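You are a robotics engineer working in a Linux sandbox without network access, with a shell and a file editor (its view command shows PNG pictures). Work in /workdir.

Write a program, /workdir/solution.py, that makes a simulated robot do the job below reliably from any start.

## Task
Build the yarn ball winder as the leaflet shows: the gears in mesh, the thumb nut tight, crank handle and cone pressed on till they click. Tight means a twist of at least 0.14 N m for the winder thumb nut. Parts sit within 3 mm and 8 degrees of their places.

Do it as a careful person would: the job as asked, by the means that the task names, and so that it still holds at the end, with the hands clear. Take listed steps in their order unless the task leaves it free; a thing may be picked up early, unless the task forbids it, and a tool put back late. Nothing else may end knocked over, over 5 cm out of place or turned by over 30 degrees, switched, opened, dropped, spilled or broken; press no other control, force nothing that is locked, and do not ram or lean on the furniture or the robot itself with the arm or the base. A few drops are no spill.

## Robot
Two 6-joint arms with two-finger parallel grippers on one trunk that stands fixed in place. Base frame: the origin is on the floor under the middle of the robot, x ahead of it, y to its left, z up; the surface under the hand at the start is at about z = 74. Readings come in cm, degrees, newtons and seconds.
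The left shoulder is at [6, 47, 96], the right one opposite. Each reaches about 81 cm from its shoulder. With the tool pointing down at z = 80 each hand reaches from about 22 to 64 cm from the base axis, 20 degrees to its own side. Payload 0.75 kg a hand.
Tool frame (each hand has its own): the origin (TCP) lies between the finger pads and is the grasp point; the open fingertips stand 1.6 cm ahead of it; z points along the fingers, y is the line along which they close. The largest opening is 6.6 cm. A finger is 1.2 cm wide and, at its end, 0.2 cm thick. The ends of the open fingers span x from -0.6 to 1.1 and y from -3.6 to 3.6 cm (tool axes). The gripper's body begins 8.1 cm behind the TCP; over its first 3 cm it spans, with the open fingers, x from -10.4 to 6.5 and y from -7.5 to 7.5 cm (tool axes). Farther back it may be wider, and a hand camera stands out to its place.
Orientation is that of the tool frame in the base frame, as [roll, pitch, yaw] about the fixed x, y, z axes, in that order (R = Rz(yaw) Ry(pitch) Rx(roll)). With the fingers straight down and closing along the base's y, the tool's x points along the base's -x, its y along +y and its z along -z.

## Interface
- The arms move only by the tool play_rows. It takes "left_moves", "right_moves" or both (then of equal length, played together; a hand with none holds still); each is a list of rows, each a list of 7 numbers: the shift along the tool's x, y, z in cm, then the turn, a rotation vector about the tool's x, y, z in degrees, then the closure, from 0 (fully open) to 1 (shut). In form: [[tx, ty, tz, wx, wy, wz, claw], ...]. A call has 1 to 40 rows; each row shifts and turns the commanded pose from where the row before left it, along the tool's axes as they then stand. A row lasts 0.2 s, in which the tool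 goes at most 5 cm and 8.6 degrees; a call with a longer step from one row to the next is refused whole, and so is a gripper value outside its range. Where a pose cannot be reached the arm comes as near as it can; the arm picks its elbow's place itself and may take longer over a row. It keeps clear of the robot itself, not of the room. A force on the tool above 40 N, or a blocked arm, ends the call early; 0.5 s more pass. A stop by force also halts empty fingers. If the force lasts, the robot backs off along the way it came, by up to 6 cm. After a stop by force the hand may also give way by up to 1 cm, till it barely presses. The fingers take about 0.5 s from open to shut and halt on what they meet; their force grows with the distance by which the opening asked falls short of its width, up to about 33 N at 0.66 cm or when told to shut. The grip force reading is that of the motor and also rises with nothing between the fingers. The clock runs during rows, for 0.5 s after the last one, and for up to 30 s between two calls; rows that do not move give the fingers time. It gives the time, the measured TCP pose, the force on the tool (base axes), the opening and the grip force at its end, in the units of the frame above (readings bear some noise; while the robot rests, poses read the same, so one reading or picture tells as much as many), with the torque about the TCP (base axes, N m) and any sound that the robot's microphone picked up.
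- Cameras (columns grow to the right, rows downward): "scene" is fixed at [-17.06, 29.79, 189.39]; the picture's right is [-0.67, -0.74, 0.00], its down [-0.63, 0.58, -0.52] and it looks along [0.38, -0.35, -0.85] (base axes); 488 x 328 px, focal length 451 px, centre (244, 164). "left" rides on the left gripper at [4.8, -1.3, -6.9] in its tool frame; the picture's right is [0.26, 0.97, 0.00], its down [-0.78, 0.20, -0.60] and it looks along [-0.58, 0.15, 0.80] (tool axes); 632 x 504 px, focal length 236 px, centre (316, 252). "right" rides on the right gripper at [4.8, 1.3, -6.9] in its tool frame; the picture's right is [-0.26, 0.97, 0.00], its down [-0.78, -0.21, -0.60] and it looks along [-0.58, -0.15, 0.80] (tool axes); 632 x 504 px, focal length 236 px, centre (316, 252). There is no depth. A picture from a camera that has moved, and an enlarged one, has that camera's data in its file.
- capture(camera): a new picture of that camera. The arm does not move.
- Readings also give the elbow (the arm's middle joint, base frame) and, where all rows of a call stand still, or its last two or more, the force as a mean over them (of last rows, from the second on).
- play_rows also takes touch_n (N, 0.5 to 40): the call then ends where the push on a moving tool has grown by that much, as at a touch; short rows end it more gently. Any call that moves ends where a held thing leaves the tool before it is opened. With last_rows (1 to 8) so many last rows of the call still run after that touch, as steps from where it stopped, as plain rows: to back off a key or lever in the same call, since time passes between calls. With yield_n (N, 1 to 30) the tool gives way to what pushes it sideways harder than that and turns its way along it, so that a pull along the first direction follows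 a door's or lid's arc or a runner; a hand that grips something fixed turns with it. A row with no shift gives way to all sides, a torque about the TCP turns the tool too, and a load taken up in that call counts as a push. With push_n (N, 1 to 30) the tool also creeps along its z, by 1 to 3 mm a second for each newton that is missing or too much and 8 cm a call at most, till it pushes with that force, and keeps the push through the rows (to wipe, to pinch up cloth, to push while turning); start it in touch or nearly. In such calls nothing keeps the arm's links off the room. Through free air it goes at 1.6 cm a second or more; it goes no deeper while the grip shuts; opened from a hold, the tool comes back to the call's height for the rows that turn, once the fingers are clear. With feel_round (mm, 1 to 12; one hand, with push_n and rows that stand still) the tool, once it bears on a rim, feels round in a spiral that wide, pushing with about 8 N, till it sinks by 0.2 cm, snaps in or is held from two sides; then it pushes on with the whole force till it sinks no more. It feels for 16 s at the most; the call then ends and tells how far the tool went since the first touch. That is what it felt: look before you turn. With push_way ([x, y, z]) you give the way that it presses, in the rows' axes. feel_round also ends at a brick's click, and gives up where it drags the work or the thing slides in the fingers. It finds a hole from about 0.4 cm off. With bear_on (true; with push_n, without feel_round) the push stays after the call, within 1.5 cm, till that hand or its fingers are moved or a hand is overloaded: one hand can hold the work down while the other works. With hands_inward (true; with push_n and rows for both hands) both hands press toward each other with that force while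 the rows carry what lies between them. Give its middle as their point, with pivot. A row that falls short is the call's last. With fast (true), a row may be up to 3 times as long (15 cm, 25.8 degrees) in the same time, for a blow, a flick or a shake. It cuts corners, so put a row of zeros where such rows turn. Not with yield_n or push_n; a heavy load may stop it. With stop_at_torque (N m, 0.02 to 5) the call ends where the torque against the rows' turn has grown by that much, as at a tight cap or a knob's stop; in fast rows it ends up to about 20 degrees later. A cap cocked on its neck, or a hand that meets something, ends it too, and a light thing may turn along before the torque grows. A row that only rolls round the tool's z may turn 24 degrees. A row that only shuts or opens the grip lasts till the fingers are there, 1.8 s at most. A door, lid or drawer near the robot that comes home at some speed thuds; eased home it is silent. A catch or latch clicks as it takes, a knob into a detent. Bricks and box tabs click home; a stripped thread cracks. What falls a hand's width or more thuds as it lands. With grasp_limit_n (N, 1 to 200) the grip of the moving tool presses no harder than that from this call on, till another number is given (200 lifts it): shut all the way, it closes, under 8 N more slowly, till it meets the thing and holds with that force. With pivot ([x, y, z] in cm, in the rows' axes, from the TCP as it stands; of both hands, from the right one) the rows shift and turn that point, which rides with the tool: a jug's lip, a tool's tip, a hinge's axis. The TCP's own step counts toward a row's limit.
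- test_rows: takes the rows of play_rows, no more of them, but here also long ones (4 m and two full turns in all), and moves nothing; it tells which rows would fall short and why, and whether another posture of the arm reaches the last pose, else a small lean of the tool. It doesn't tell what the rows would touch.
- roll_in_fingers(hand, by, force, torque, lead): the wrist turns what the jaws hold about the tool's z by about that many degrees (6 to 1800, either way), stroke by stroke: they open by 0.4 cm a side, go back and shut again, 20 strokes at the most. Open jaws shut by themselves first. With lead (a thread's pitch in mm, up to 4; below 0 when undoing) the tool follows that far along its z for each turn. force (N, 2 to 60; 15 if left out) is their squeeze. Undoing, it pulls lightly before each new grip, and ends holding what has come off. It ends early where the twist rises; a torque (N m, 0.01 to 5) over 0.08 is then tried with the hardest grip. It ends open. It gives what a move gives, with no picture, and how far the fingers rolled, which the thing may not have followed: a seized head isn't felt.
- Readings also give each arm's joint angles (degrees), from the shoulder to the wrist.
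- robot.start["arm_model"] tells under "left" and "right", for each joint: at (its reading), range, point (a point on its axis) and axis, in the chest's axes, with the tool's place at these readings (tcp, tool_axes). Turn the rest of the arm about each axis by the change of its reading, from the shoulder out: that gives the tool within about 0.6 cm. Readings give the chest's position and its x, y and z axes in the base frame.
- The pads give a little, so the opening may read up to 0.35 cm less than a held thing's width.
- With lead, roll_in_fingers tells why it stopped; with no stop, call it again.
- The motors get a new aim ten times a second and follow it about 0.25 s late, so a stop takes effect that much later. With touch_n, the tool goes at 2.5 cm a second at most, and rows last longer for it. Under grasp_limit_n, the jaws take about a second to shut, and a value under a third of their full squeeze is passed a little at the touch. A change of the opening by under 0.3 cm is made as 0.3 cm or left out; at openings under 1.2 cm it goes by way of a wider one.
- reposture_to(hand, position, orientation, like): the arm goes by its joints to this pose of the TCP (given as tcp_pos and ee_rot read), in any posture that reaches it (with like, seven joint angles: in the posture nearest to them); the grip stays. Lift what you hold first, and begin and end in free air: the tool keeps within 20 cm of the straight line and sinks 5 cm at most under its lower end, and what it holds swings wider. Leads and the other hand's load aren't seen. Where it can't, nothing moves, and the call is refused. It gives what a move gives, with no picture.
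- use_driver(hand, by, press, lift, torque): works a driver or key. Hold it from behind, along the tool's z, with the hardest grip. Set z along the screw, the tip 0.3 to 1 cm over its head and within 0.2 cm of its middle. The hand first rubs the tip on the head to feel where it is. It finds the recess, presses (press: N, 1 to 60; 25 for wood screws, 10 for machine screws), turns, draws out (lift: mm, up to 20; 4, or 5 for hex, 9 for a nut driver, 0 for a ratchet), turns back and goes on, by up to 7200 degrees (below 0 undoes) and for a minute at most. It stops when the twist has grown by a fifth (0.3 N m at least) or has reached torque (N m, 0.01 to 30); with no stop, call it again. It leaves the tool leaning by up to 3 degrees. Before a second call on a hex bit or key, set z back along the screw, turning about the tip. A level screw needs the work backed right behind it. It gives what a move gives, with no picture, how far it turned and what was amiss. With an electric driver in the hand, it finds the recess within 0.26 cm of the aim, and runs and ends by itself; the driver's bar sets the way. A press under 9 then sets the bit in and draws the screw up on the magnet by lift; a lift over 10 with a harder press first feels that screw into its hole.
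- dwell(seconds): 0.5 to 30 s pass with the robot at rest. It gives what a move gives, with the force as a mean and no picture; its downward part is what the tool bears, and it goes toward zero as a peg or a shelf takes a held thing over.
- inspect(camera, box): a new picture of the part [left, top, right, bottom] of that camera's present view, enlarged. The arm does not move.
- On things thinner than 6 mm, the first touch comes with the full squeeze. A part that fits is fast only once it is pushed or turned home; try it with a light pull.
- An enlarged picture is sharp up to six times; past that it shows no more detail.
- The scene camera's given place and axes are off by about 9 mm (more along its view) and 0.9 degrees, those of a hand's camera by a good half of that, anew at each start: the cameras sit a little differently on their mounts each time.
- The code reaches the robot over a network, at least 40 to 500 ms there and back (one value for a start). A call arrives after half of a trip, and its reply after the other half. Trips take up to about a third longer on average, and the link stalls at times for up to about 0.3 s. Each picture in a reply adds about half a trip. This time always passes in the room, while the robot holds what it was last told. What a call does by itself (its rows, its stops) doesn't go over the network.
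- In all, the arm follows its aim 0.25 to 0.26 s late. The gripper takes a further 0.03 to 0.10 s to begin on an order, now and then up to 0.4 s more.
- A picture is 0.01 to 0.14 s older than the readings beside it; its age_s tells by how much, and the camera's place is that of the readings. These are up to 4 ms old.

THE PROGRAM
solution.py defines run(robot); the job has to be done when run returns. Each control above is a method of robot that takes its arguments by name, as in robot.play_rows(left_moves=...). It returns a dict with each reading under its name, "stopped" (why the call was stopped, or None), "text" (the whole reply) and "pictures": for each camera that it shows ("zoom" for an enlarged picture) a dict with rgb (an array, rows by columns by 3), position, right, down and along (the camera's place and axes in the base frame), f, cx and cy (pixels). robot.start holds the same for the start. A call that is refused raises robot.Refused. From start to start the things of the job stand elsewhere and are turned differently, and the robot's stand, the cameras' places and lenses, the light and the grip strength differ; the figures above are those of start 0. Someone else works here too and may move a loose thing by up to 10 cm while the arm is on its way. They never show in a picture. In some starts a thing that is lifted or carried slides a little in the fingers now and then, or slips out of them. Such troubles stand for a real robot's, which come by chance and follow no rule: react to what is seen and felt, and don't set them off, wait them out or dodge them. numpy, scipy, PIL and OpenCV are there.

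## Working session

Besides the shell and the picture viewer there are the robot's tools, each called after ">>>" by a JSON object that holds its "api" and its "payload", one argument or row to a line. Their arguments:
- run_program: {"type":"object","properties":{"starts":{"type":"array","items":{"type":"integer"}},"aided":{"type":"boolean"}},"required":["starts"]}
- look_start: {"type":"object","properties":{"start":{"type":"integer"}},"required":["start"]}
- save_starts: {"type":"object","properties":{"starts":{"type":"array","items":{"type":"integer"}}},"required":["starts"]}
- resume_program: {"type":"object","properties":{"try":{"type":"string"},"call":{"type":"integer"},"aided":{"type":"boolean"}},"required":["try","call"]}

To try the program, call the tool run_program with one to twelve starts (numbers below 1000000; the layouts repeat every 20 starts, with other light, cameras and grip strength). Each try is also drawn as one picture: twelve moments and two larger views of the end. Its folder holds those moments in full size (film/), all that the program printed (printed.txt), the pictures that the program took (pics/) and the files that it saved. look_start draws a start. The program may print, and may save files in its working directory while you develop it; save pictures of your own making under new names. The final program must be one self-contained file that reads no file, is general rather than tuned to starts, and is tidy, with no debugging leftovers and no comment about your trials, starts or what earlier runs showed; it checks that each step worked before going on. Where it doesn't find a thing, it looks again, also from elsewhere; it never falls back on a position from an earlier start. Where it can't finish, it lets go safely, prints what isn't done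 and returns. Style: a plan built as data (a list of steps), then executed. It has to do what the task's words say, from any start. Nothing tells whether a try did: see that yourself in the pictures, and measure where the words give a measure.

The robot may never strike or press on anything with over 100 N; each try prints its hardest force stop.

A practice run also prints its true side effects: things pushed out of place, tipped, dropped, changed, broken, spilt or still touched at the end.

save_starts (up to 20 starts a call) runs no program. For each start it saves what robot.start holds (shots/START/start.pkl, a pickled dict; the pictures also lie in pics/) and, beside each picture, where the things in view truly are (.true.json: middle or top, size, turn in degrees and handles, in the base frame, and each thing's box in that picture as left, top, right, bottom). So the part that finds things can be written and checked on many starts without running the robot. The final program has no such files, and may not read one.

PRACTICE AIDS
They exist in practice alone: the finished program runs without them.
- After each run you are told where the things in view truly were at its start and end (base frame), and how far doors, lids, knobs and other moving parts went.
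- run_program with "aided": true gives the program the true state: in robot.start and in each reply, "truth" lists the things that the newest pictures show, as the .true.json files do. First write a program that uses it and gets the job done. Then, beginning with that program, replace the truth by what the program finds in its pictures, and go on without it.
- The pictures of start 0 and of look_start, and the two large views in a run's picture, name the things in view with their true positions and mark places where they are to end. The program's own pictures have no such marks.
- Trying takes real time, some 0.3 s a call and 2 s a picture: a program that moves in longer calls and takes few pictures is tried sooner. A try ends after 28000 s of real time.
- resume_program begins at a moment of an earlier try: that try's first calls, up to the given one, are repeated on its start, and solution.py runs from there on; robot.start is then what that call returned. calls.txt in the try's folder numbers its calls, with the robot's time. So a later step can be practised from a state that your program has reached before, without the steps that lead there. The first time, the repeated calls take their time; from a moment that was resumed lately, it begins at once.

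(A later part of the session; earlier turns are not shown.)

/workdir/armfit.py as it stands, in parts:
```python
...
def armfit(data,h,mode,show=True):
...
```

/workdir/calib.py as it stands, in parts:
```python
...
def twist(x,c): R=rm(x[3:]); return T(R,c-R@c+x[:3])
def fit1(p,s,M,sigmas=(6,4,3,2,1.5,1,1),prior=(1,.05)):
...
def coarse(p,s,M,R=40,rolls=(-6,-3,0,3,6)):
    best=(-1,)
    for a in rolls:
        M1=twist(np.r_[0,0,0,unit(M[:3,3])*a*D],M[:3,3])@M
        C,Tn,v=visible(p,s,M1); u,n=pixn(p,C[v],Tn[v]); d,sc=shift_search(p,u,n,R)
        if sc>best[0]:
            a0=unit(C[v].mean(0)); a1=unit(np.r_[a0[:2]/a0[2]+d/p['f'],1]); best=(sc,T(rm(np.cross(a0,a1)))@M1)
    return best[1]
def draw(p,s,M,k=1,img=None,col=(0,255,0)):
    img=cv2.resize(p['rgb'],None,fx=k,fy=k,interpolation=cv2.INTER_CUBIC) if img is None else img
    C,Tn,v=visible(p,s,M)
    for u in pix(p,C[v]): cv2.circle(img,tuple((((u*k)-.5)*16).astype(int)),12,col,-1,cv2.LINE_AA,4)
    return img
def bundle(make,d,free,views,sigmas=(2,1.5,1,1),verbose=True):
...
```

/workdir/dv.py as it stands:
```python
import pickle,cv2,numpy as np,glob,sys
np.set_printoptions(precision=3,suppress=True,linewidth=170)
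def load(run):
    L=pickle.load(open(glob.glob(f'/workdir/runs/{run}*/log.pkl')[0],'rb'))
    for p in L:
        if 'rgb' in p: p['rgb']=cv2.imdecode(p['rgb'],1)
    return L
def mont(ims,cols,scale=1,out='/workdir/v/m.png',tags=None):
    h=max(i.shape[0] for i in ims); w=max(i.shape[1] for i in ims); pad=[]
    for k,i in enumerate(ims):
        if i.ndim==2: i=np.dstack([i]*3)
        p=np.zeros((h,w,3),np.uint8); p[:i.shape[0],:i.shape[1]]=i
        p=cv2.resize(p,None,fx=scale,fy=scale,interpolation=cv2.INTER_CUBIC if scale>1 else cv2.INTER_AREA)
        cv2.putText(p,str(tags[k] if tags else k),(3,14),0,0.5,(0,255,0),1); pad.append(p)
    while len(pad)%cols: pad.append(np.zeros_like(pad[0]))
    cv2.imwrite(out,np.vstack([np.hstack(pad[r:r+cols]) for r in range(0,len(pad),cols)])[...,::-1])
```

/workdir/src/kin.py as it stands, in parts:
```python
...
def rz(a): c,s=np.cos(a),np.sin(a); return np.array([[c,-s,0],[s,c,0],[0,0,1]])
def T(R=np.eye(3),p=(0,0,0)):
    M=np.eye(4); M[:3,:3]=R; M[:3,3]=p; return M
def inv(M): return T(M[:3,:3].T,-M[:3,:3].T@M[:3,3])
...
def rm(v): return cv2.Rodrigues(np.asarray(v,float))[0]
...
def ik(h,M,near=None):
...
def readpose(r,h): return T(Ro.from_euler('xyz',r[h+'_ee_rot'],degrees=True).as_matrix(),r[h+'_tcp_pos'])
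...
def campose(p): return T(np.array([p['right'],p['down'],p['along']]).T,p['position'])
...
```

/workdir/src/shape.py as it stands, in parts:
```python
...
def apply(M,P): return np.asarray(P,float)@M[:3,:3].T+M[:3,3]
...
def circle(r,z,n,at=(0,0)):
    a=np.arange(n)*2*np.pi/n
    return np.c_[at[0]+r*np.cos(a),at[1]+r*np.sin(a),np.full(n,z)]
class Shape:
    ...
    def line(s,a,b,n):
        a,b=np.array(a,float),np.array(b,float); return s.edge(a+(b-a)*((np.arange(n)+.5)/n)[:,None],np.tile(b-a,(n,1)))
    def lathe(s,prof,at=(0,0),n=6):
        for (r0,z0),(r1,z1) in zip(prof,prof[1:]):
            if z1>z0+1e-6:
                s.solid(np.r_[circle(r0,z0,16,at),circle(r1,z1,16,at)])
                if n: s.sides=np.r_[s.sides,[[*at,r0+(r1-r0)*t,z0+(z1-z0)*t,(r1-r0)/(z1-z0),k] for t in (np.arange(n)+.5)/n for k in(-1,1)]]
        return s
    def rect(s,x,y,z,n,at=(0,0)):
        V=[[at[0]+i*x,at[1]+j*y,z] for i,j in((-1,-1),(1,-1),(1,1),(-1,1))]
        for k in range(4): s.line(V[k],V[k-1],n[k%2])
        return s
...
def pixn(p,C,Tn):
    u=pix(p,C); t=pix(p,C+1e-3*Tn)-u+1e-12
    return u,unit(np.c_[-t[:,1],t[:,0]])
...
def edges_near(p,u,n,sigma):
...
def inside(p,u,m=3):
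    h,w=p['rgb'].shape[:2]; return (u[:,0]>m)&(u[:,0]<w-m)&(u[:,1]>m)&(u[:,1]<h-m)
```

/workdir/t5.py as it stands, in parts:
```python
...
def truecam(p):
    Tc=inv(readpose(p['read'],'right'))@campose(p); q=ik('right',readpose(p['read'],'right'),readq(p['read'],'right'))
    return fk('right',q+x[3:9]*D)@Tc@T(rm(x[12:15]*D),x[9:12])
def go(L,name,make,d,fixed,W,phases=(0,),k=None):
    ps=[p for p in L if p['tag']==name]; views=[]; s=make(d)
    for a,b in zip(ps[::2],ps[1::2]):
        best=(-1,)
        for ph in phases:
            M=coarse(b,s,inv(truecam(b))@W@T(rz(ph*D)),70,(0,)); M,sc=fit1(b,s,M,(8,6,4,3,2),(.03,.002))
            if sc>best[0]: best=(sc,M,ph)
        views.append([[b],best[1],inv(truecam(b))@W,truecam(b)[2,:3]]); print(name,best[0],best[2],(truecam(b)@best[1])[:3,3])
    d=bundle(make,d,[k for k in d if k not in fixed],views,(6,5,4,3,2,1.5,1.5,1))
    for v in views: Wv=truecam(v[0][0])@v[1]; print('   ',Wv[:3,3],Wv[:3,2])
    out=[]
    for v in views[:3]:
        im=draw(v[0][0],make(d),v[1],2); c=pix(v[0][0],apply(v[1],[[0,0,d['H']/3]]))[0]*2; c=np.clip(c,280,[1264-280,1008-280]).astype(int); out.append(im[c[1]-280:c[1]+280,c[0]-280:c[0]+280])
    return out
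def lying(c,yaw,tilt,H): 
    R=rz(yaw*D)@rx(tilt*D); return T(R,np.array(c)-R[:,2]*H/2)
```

View /workdir/v/m.png

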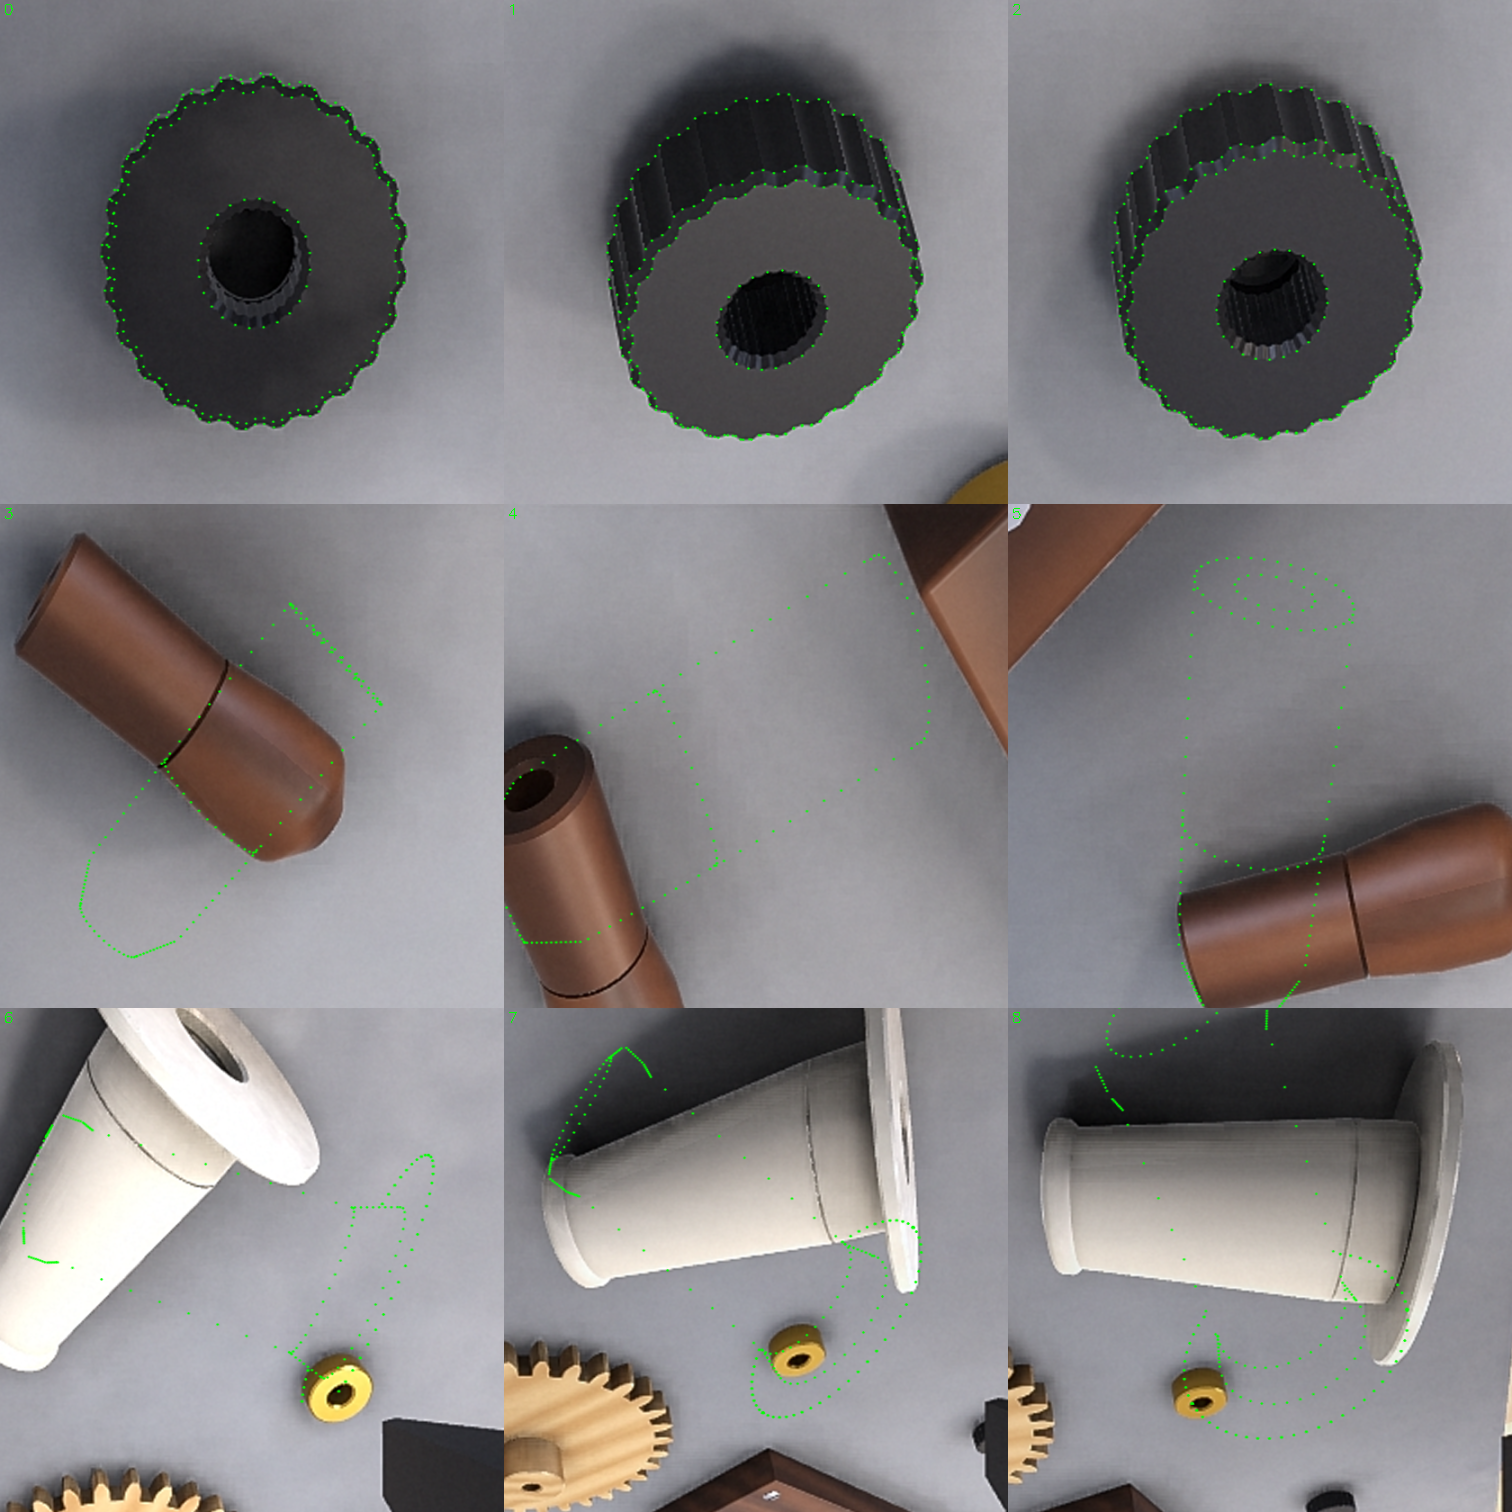

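```bash
cd /workdir; cat >> parts0.py <<'E'
def guide(d,hulls=True):
    x,y,z0,z1=d['x'],d['y'],d['z0'],d['z1']
    s=Shape(hulls).box(x,y,z0,z1).rect(x,y,z1,(5,5)).rect(x,y,z0,(5,5))
    for i in(-1,1):
        for j in(-1,1): s.line([i*x,j*y,z0],[i*x,j*y,z1],16)
    return s
def holder(d,hulls=True):
    s=guide(d,hulls); at=(d['hx'],0)
    s.box(6,d['W'],-.2,d['z0']-.01,at).rect(6,d['W'],d['z0'],(10,20),at).rect(6,d['W'],d['zb'],(6,10),at)
    return s.lathe([(d['pr'],d['z0']),(d['pr'],d['pz'])],(d['px'],0),4)
E
cat > t6.py <<'E'
exec(open('t5.py').read())
ims=go(L8,'crank handle',crank,dict(r0=.8,r1=.75,z1=2.4,r2=.95,z2=4.2,r3=.55,H=4.9,rb=.35),['H'],lying([57.8,-24.3,74.85],-36,-88,4.9))
ims+=go(L8,'winding cone',cone,dict(R=3.5,t=.4,r1=2.1,r2=2,z2=2,r3=1.5,z3=8.2,r4=1.65,z4=8.5,z5=8.9,r5=1.4,H=9.2,rb=1.1),['R'],lying([33.3,-42.3,76.55],-90,-102,9.2))
ps=[p for p in L8 if p['tag']=='guide'][1::2]; views=[]
d=dict(x=.8,y=1,z0=1.8,z1=9.8,hx=3,W=2.4,zb=-.2,pr=.25,pz=2.9,px=6,H=18)
for p in ps:
    M=coarse(p,holder(d),inv(campose(p))@T(rz(-108*D),[56.9,13.3,74.2]),70); M,sc=fit1(p,holder(d),M,(10,8,6,4,3,2)); views.append([[p],M]); print(sc)
d=bundle(holder,d,[k for k in d if k not in('H','z0')],views,(10,8,6,5,4,3,2,1.5,1.5,1))
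for v in views:
    im=draw(v[0][0],holder(d),v[1],1.4); ims.append(im[:560,160:720])
mont(ims,3,.9)
E
python3 t6.py | tail -n +4
```

```text
crank handle 0.18714748 0 [ 56.008 -25.958  74.624]
crank handle 0.20891106 0 [ 56.053 -26.066  74.835]
crank handle 0.2345883 0 [ 56.03  -25.965  74.628]
crank handle 0.20575325 0 [ 56.698 -26.336  74.639]
med res 0.462 r0=0.781(0.004) r1=0.796(0.004) z1=2.352(0.004) r2=0.954(0.004) z2=4.345(0.007) r3=0.438(0.006) rb=0.391(0.005)
    [ 56.205 -26.079  74.709] [0.522 0.852 0.033]
    [ 56.144 -26.126  74.747] [0.55  0.833 0.051]
    [ 56.429 -26.193  74.755] [0.451 0.891 0.044]
    [ 56.787 -26.464  74.771] [ 0.517  0.856 -0.014]
winding cone 0.17166129 0 [ 28.813 -43.246  77.258]
winding cone 0.12368793 0 [ 29.603 -42.451  77.71 ]
winding cone 0.1675971 0 [ 28.562 -43.034  77.045]
winding cone 0.2564075 0 [ 28.061 -42.589  78.193]
med res 0.936 t=0.377(0.007) r1=2.314(0.020) r2=2.310(0.011) z2=1.536(0.010) r3=1.423(0.012) z3=7.335(0.053) r4=1.630(0.005) z4=8.617(0.052) z5=8.968(0.024) r5=1.448(0.027) H=9.121(0.026) rb=1.252(0.009)
    [ 28.773 -43.392  77.519] [ 0.968 -0.024 -0.249]
    [ 29.639 -42.383  77.542] [ 0.989 -0.038 -0.144]
    [ 28.545 -43.347  77.501] [ 0.966  0.009 -0.256]
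    [ 28.149 -43.38   77.499] [ 0.987  0.05  -0.151]
0.6508157
0.51087725
0.5912239
med res 0.135 x=0.788(0.002) y=0.924(0.004) z1=9.865(0.014) hx=3.016(0.006) W=2.401(0.003) zb=0.056(0.008) pr=0.270(0.004) pz=2.900(0.080) px=6.012(0.007)
```

View /workdir/v/m.png

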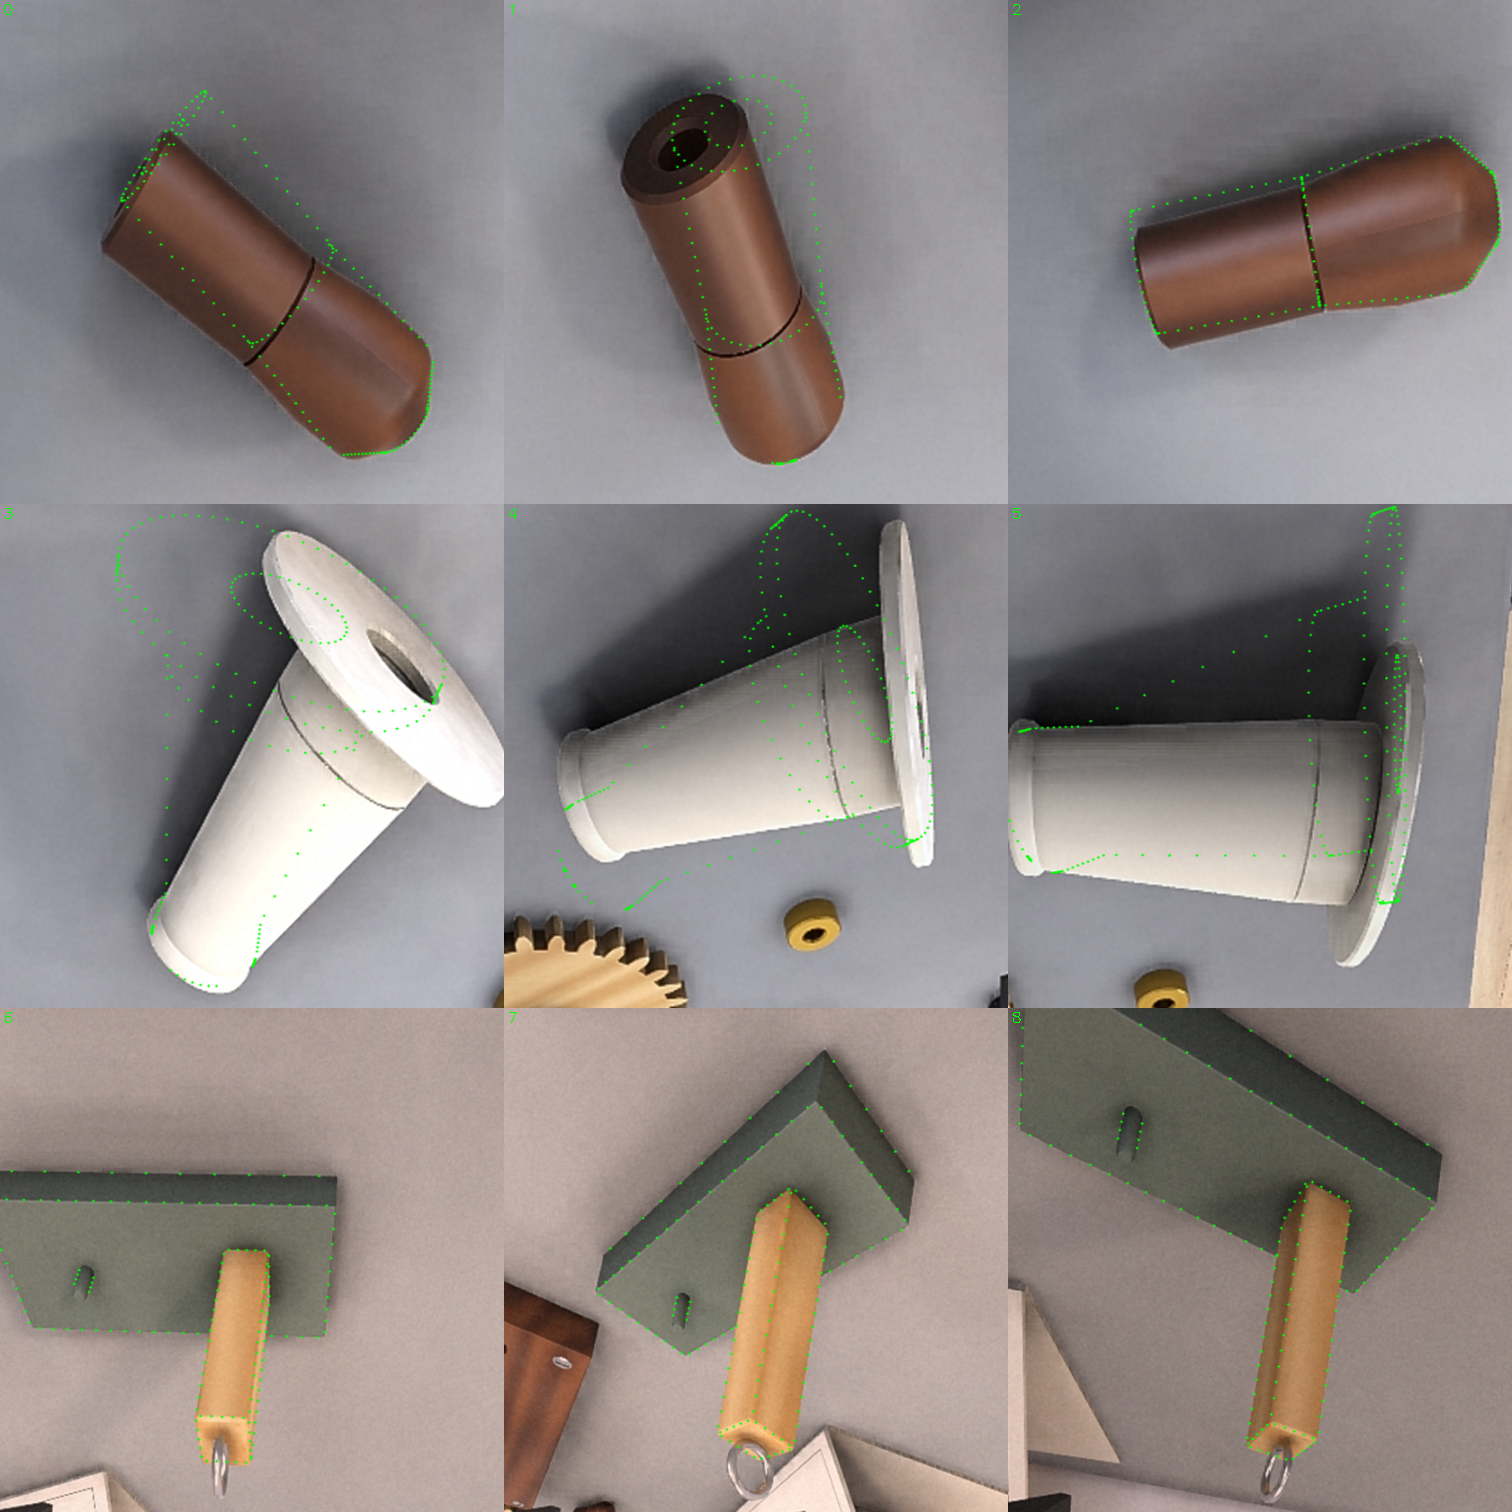

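```bash
cd /workdir; python3 - <<'E'
s=open('t5.py').read()
s=s.replace("M=coarse(b,s,inv(truecam(b))@W@T(rz(ph*D)),70,(0,))","M=coarse(b,s,inv(truecam(b))@twist(np.r_[0,0,0,0,0,ph*D],apply(W,[0,0,d['H']/2]))@W,70,(0,))")
open('t5.py','w').write(s)
E
cat > t6.py <<'E'
exec(open('t5.py').read())
ims=go(L8,'crank handle',crank,dict(r0=.8,r1=.75,z1=2.4,r2=.95,z2=4.3,r3=.45,H=4.9,rb=.39),['H'],lying([57.8,-24.3,74.8],-36,-88,4.9),np.arange(-30,30,3))
ims+=go(L8,'winding cone',cone,dict(R=3.5,t=.35,r1=2.15,r2=2.15,z2=1.7,r3=1.5,z3=8.4,r4=1.63,z4=8.6,z5=8.95,r5=1.45,H=9.2,rb=1.15),['R'],lying([33.3,-42.3,76.5],-90,-102,9.2),np.arange(-30,30,3))
mont(ims,3,.9)
E
python3 t6.py | tail -n +4
```

```text
crank handle 0.5115333 15 [ 56.755 -26.372  74.707]
crank handle 0.6479468 12 [ 56.743 -26.457  74.824]
crank handle 0.6054037 12 [ 56.681 -26.308  74.759]
crank handle 0.6093432 15 [ 56.847 -26.473  74.818]
med res 0.202 r0=0.790(0.002) r1=0.779(0.002) z1=2.366(0.003) r2=1.037(0.004) z2=4.286(0.007) r3=0.417(0.005) rb=0.308(0.002)
    [ 56.742 -26.346  74.754] [0.395 0.918 0.02 ]
    [ 56.774 -26.412  74.77 ] [0.39 0.92 0.04]
    [ 56.702 -26.299  74.751] [0.399 0.917 0.021]
    [ 56.839 -26.367  74.723] [0.382 0.923 0.042]
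winding cone 0.56099176 -18 [ 29.124 -40.731  77.485]
winding cone 0.548233 -18 [ 29.131 -40.742  77.427]
winding cone 0.45901087 -24 [ 29.273 -40.416  77.205]
winding cone 0.62479097 -21 [ 29.092 -40.574  77.429]
med res 0.162 t=0.313(0.003) r1=2.001(0.007) r2=2.019(0.003) z2=1.756(0.004) r3=1.571(0.004) z3=8.323(0.017) r4=1.708(0.003) z4=8.577(0.015) z5=8.905(0.011) r5=1.624(0.010) H=9.001(0.010) rb=0.974(0.005)
    [ 29.141 -40.747  77.512] [ 0.915 -0.346 -0.209]
    [ 29.128 -40.814  77.477] [ 0.916 -0.34  -0.214]
    [ 29.245 -40.756  77.396] [ 0.913 -0.348 -0.21 ]
    [ 29.118 -40.555  77.441] [ 0.914 -0.351 -0.204]
```

View /workdir/v/m.png

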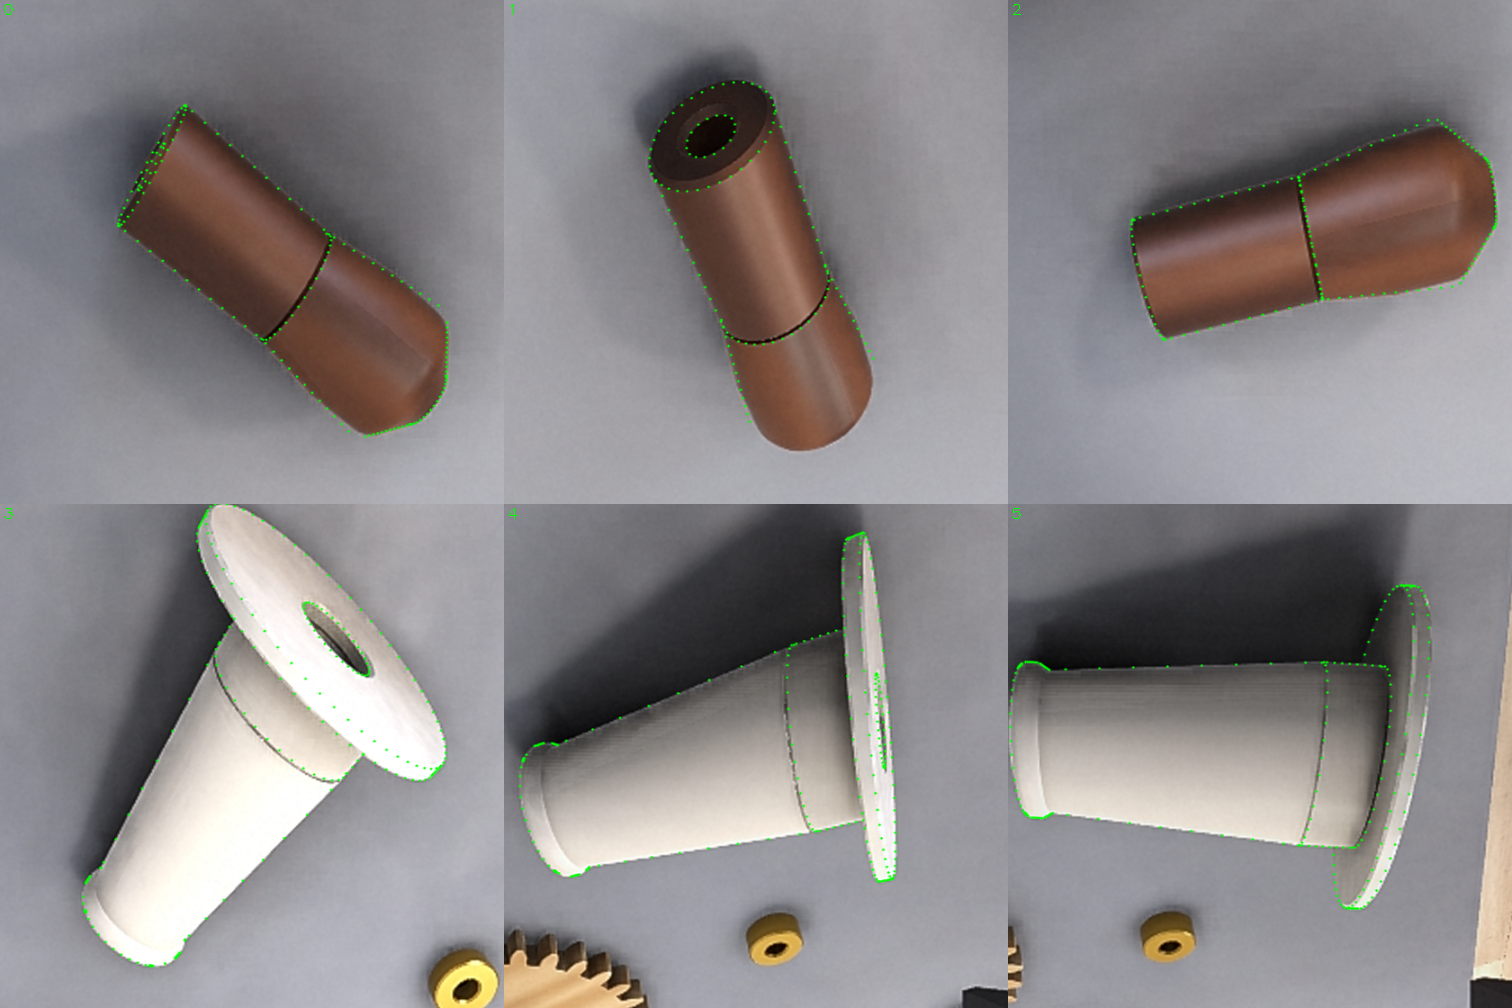

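```bash
cd /workdir
python3 -c "
from dv import *
L=load('008')
I=[i for i,p in enumerate(L) if p['tag']=='finger' and p['f']>240]
for i in I: print(i,L[i]['cam'],L[i]['read'][L[i]['cam']+'_gripper_width'],L[i]['f'],L[i]['cx'],L[i]['cy'])
I=[I[k] for k in (0,4,8,1,5,9)]
mont([(255*(L[i]['rgb']/255.)**.6).astype(np.uint8) for i in I],3,1,'v/m.png',I)
"
```

```text
43 left 6.6 589.3 316.0 307.0
45 right 6.6 589.3 316.0 307.0
47 left 4.6 589.3 316.0 307.0
49 right 4.6 589.3 316.0 307.0
51 left 3.3 589.3 316.0 307.0
53 right 3.3 589.3 316.0 307.0
55 left 2.0 589.3 316.0 307.0
57 right 2.0 589.3 316.0 307.0
59 left 0.0 589.3 316.0 307.0
61 right 0.0 589.3 316.0 307.0
```

View /workdir/v/m.png

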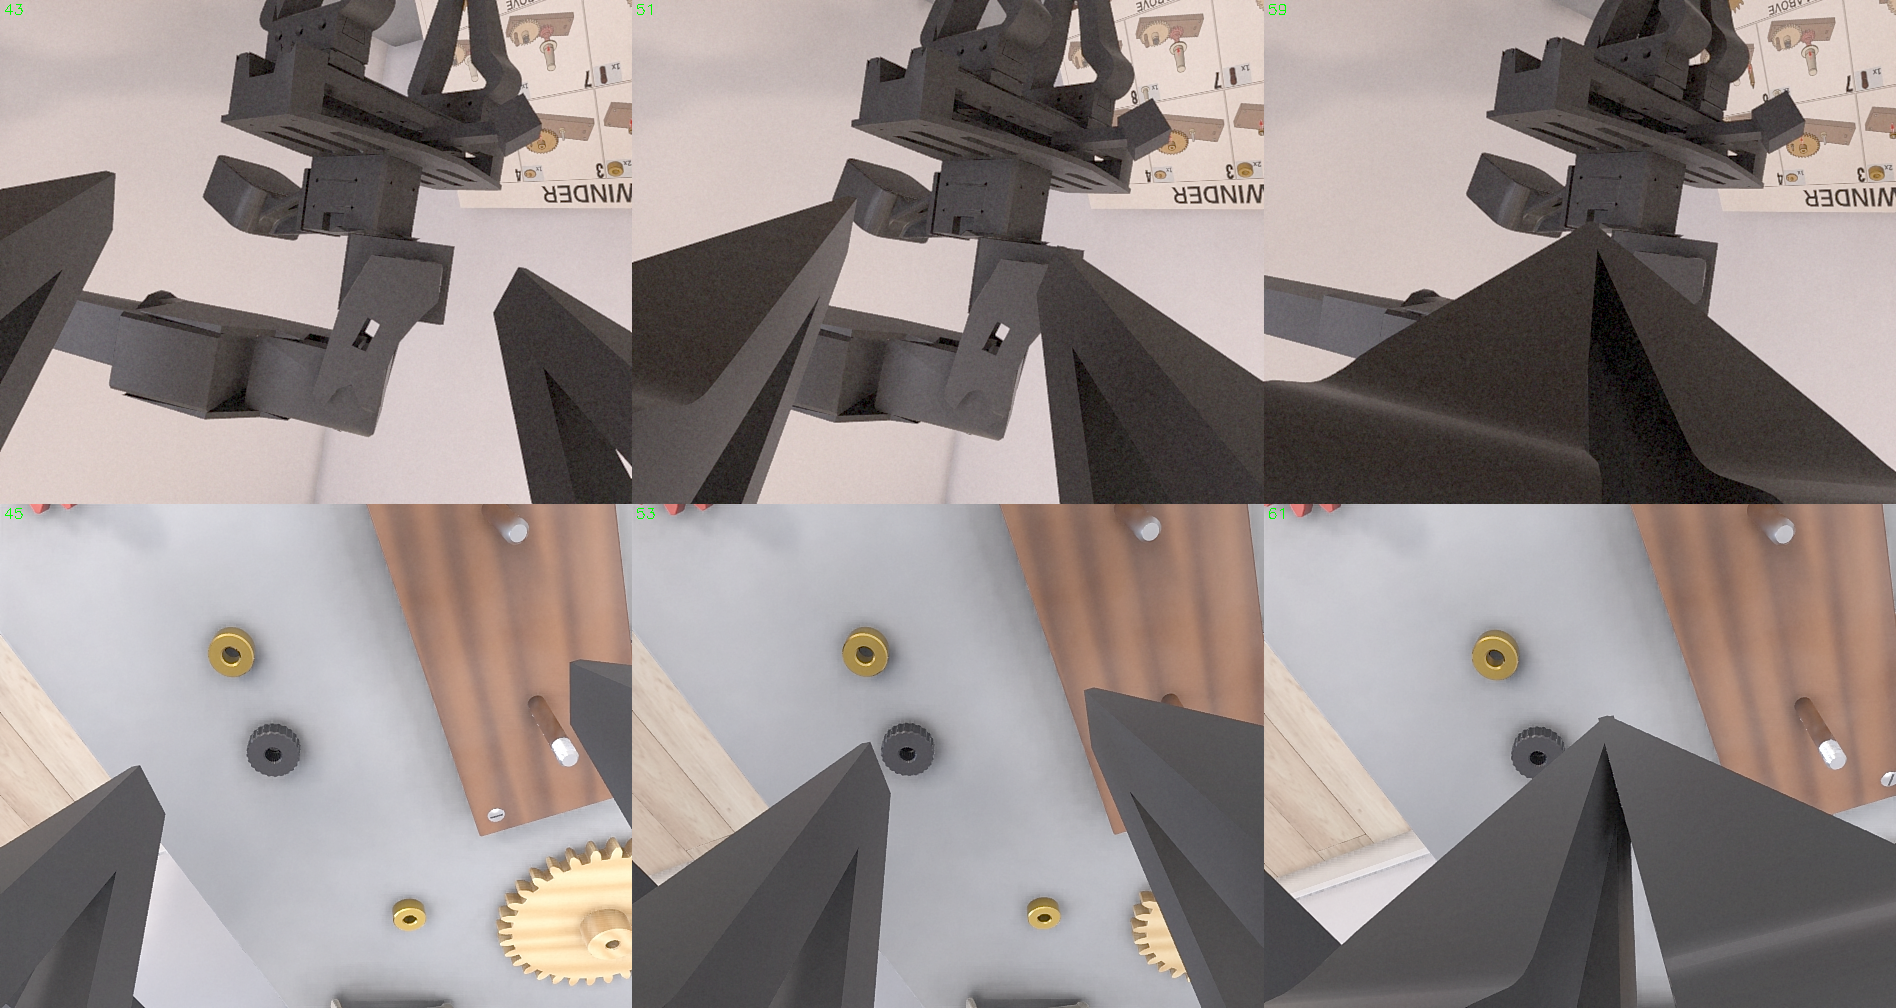

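```bash
cd /workdir; cat > t7.py <<'E'
exec(open('t5.py').read())
ps=[p for p in L8 if p['tag']=='finger' and p['f']>240 and p['cam']=='right']
Tc=inv(readpose(ps[0]['read'],'right'))@campose(ps[0]); print(Tc); Tt=Tc@T(rm(x[12:15]*D),x[9:12]); print(Tt)
def tri(us):
    # us: list of (pic, pixel, side) -> point (x, yoff, z)
    def f(v): return np.concatenate([pix(p,apply(inv(Tt),[[v[0],k*(p['read']['right_gripper_width']/2+v[1]),v[2]]]))[0]-u for p,u,k in us])
    r=least_squares(f,[0,0,1.6]); print(r.x,r.fun.round(1))
a,b=ps[0],ps[2]
tri([(a,(139,262),-1),(a,(570,158),1),(b,(870-632,239),-1),(b,(1085-632,186),1)])
tri([(a,(165,309),-1),(a,(570,214),1),(b,(890-632,290),-1),(b,(1092-632,242),1)])
tri([(a,(133,264),-1),(a,(578,156),1),(b,(863-632,241),-1),(b,(1093-632,184),1)])
def fing(d,w):
    s=Shape(False)
    for k in(-1,1):
        A=np.array([d['xa'],k*(w/2+d['yi']),d['z']]); B=np.array([d['xb'],k*(w/2+d['yi']),d['z']]); O=np.array([d['xa'],k*(w/2+d['yo']),d['z']])
        s.line(A,B,8).line(B,B+2.5*np.array([d['bx'],k*d['by'],-1]),16).line(O,O+2.5*np.array([d['ox'],k*d['oy'],-1]),16)
    return s
d=dict(xa=.6,xb=-.6,yi=-.08,yo=.05,z=1.6,bx=-.2,by=.02,ox=.2,oy=.35); keys=list(d)
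r=least_squares(lambda v:0*v,[0.])
import itertools
def pts(d,p): s=fing(d,p['read']['right_gripper_width']); M=inv(Tt); return pixn(p,apply(M,s.P),s.Tn@M[:3,:3].T)
for sg in(14,12,10,8,6,4,3,2,1.5,1):
    obs=[]
    for p in ps[:4]:
        u,n=pts(d,p); off,st=edges_near(p,u,n,sg); obs.append((u+off[:,None]*n,n,st*inside(p,u)))
    f=lambda v:np.concatenate([((pts(dict(zip(keys,v)),p)[0]-u)*n).sum(1)*st for p,(u,n,st) in zip(ps,obs)])
    r=least_squares(f,list(d.values()),loss='cauchy',f_scale=sg/2); d=dict(zip(keys,r.x))
print({k:round(float(v),3) for k,v in d.items()},np.median(abs(r.fun)))
ims=[]
for p in ps[:3]:
    im=p['rgb'].copy()
    for u in pts(d,p)[0]: cv2.circle(im,tuple(u.astype(int)),1,(0,255,0),-1)
    ims.append(im[100:])
mont(ims,3,1)
E
python3 t7.py | tail -n +4
```

```text
[[-0.255 -0.776 -0.577  4.775]
 [ 0.967 -0.205 -0.152  1.156]
 [-0.    -0.597  0.802 -6.921]
 [ 0.     0.     0.     1.   ]]
[[-0.259 -0.777 -0.573  5.03 ]
 [ 0.966 -0.204 -0.16   0.618]
 [ 0.007 -0.595  0.804 -6.346]
 [ 0.     0.     0.     1.   ]]
[ 1.233 -0.173  1.053] [ 2.5 -1.5  9.9 -0.9  9.1 -3.4  0.6  0.9]
[ 0.333 -0.176  1.069] [ 1.6 -1.9  9.4  2.   8.7 -5.   1.   0.1]
[ 1.217 -0.061  1.078] [ 2.5 -1.9 10.1 -0.6  9.3 -3.6  0.7  1.2]
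{'xa': -3652710.895, 'xb': 23970.277, 'yi': -6804.403, 'yo': -2570040.565, 'z': 65787.273, 'bx': 0.34, 'by': -1.074, 'ox': -855778.57, 'oy': -601620.469} 0.0
```

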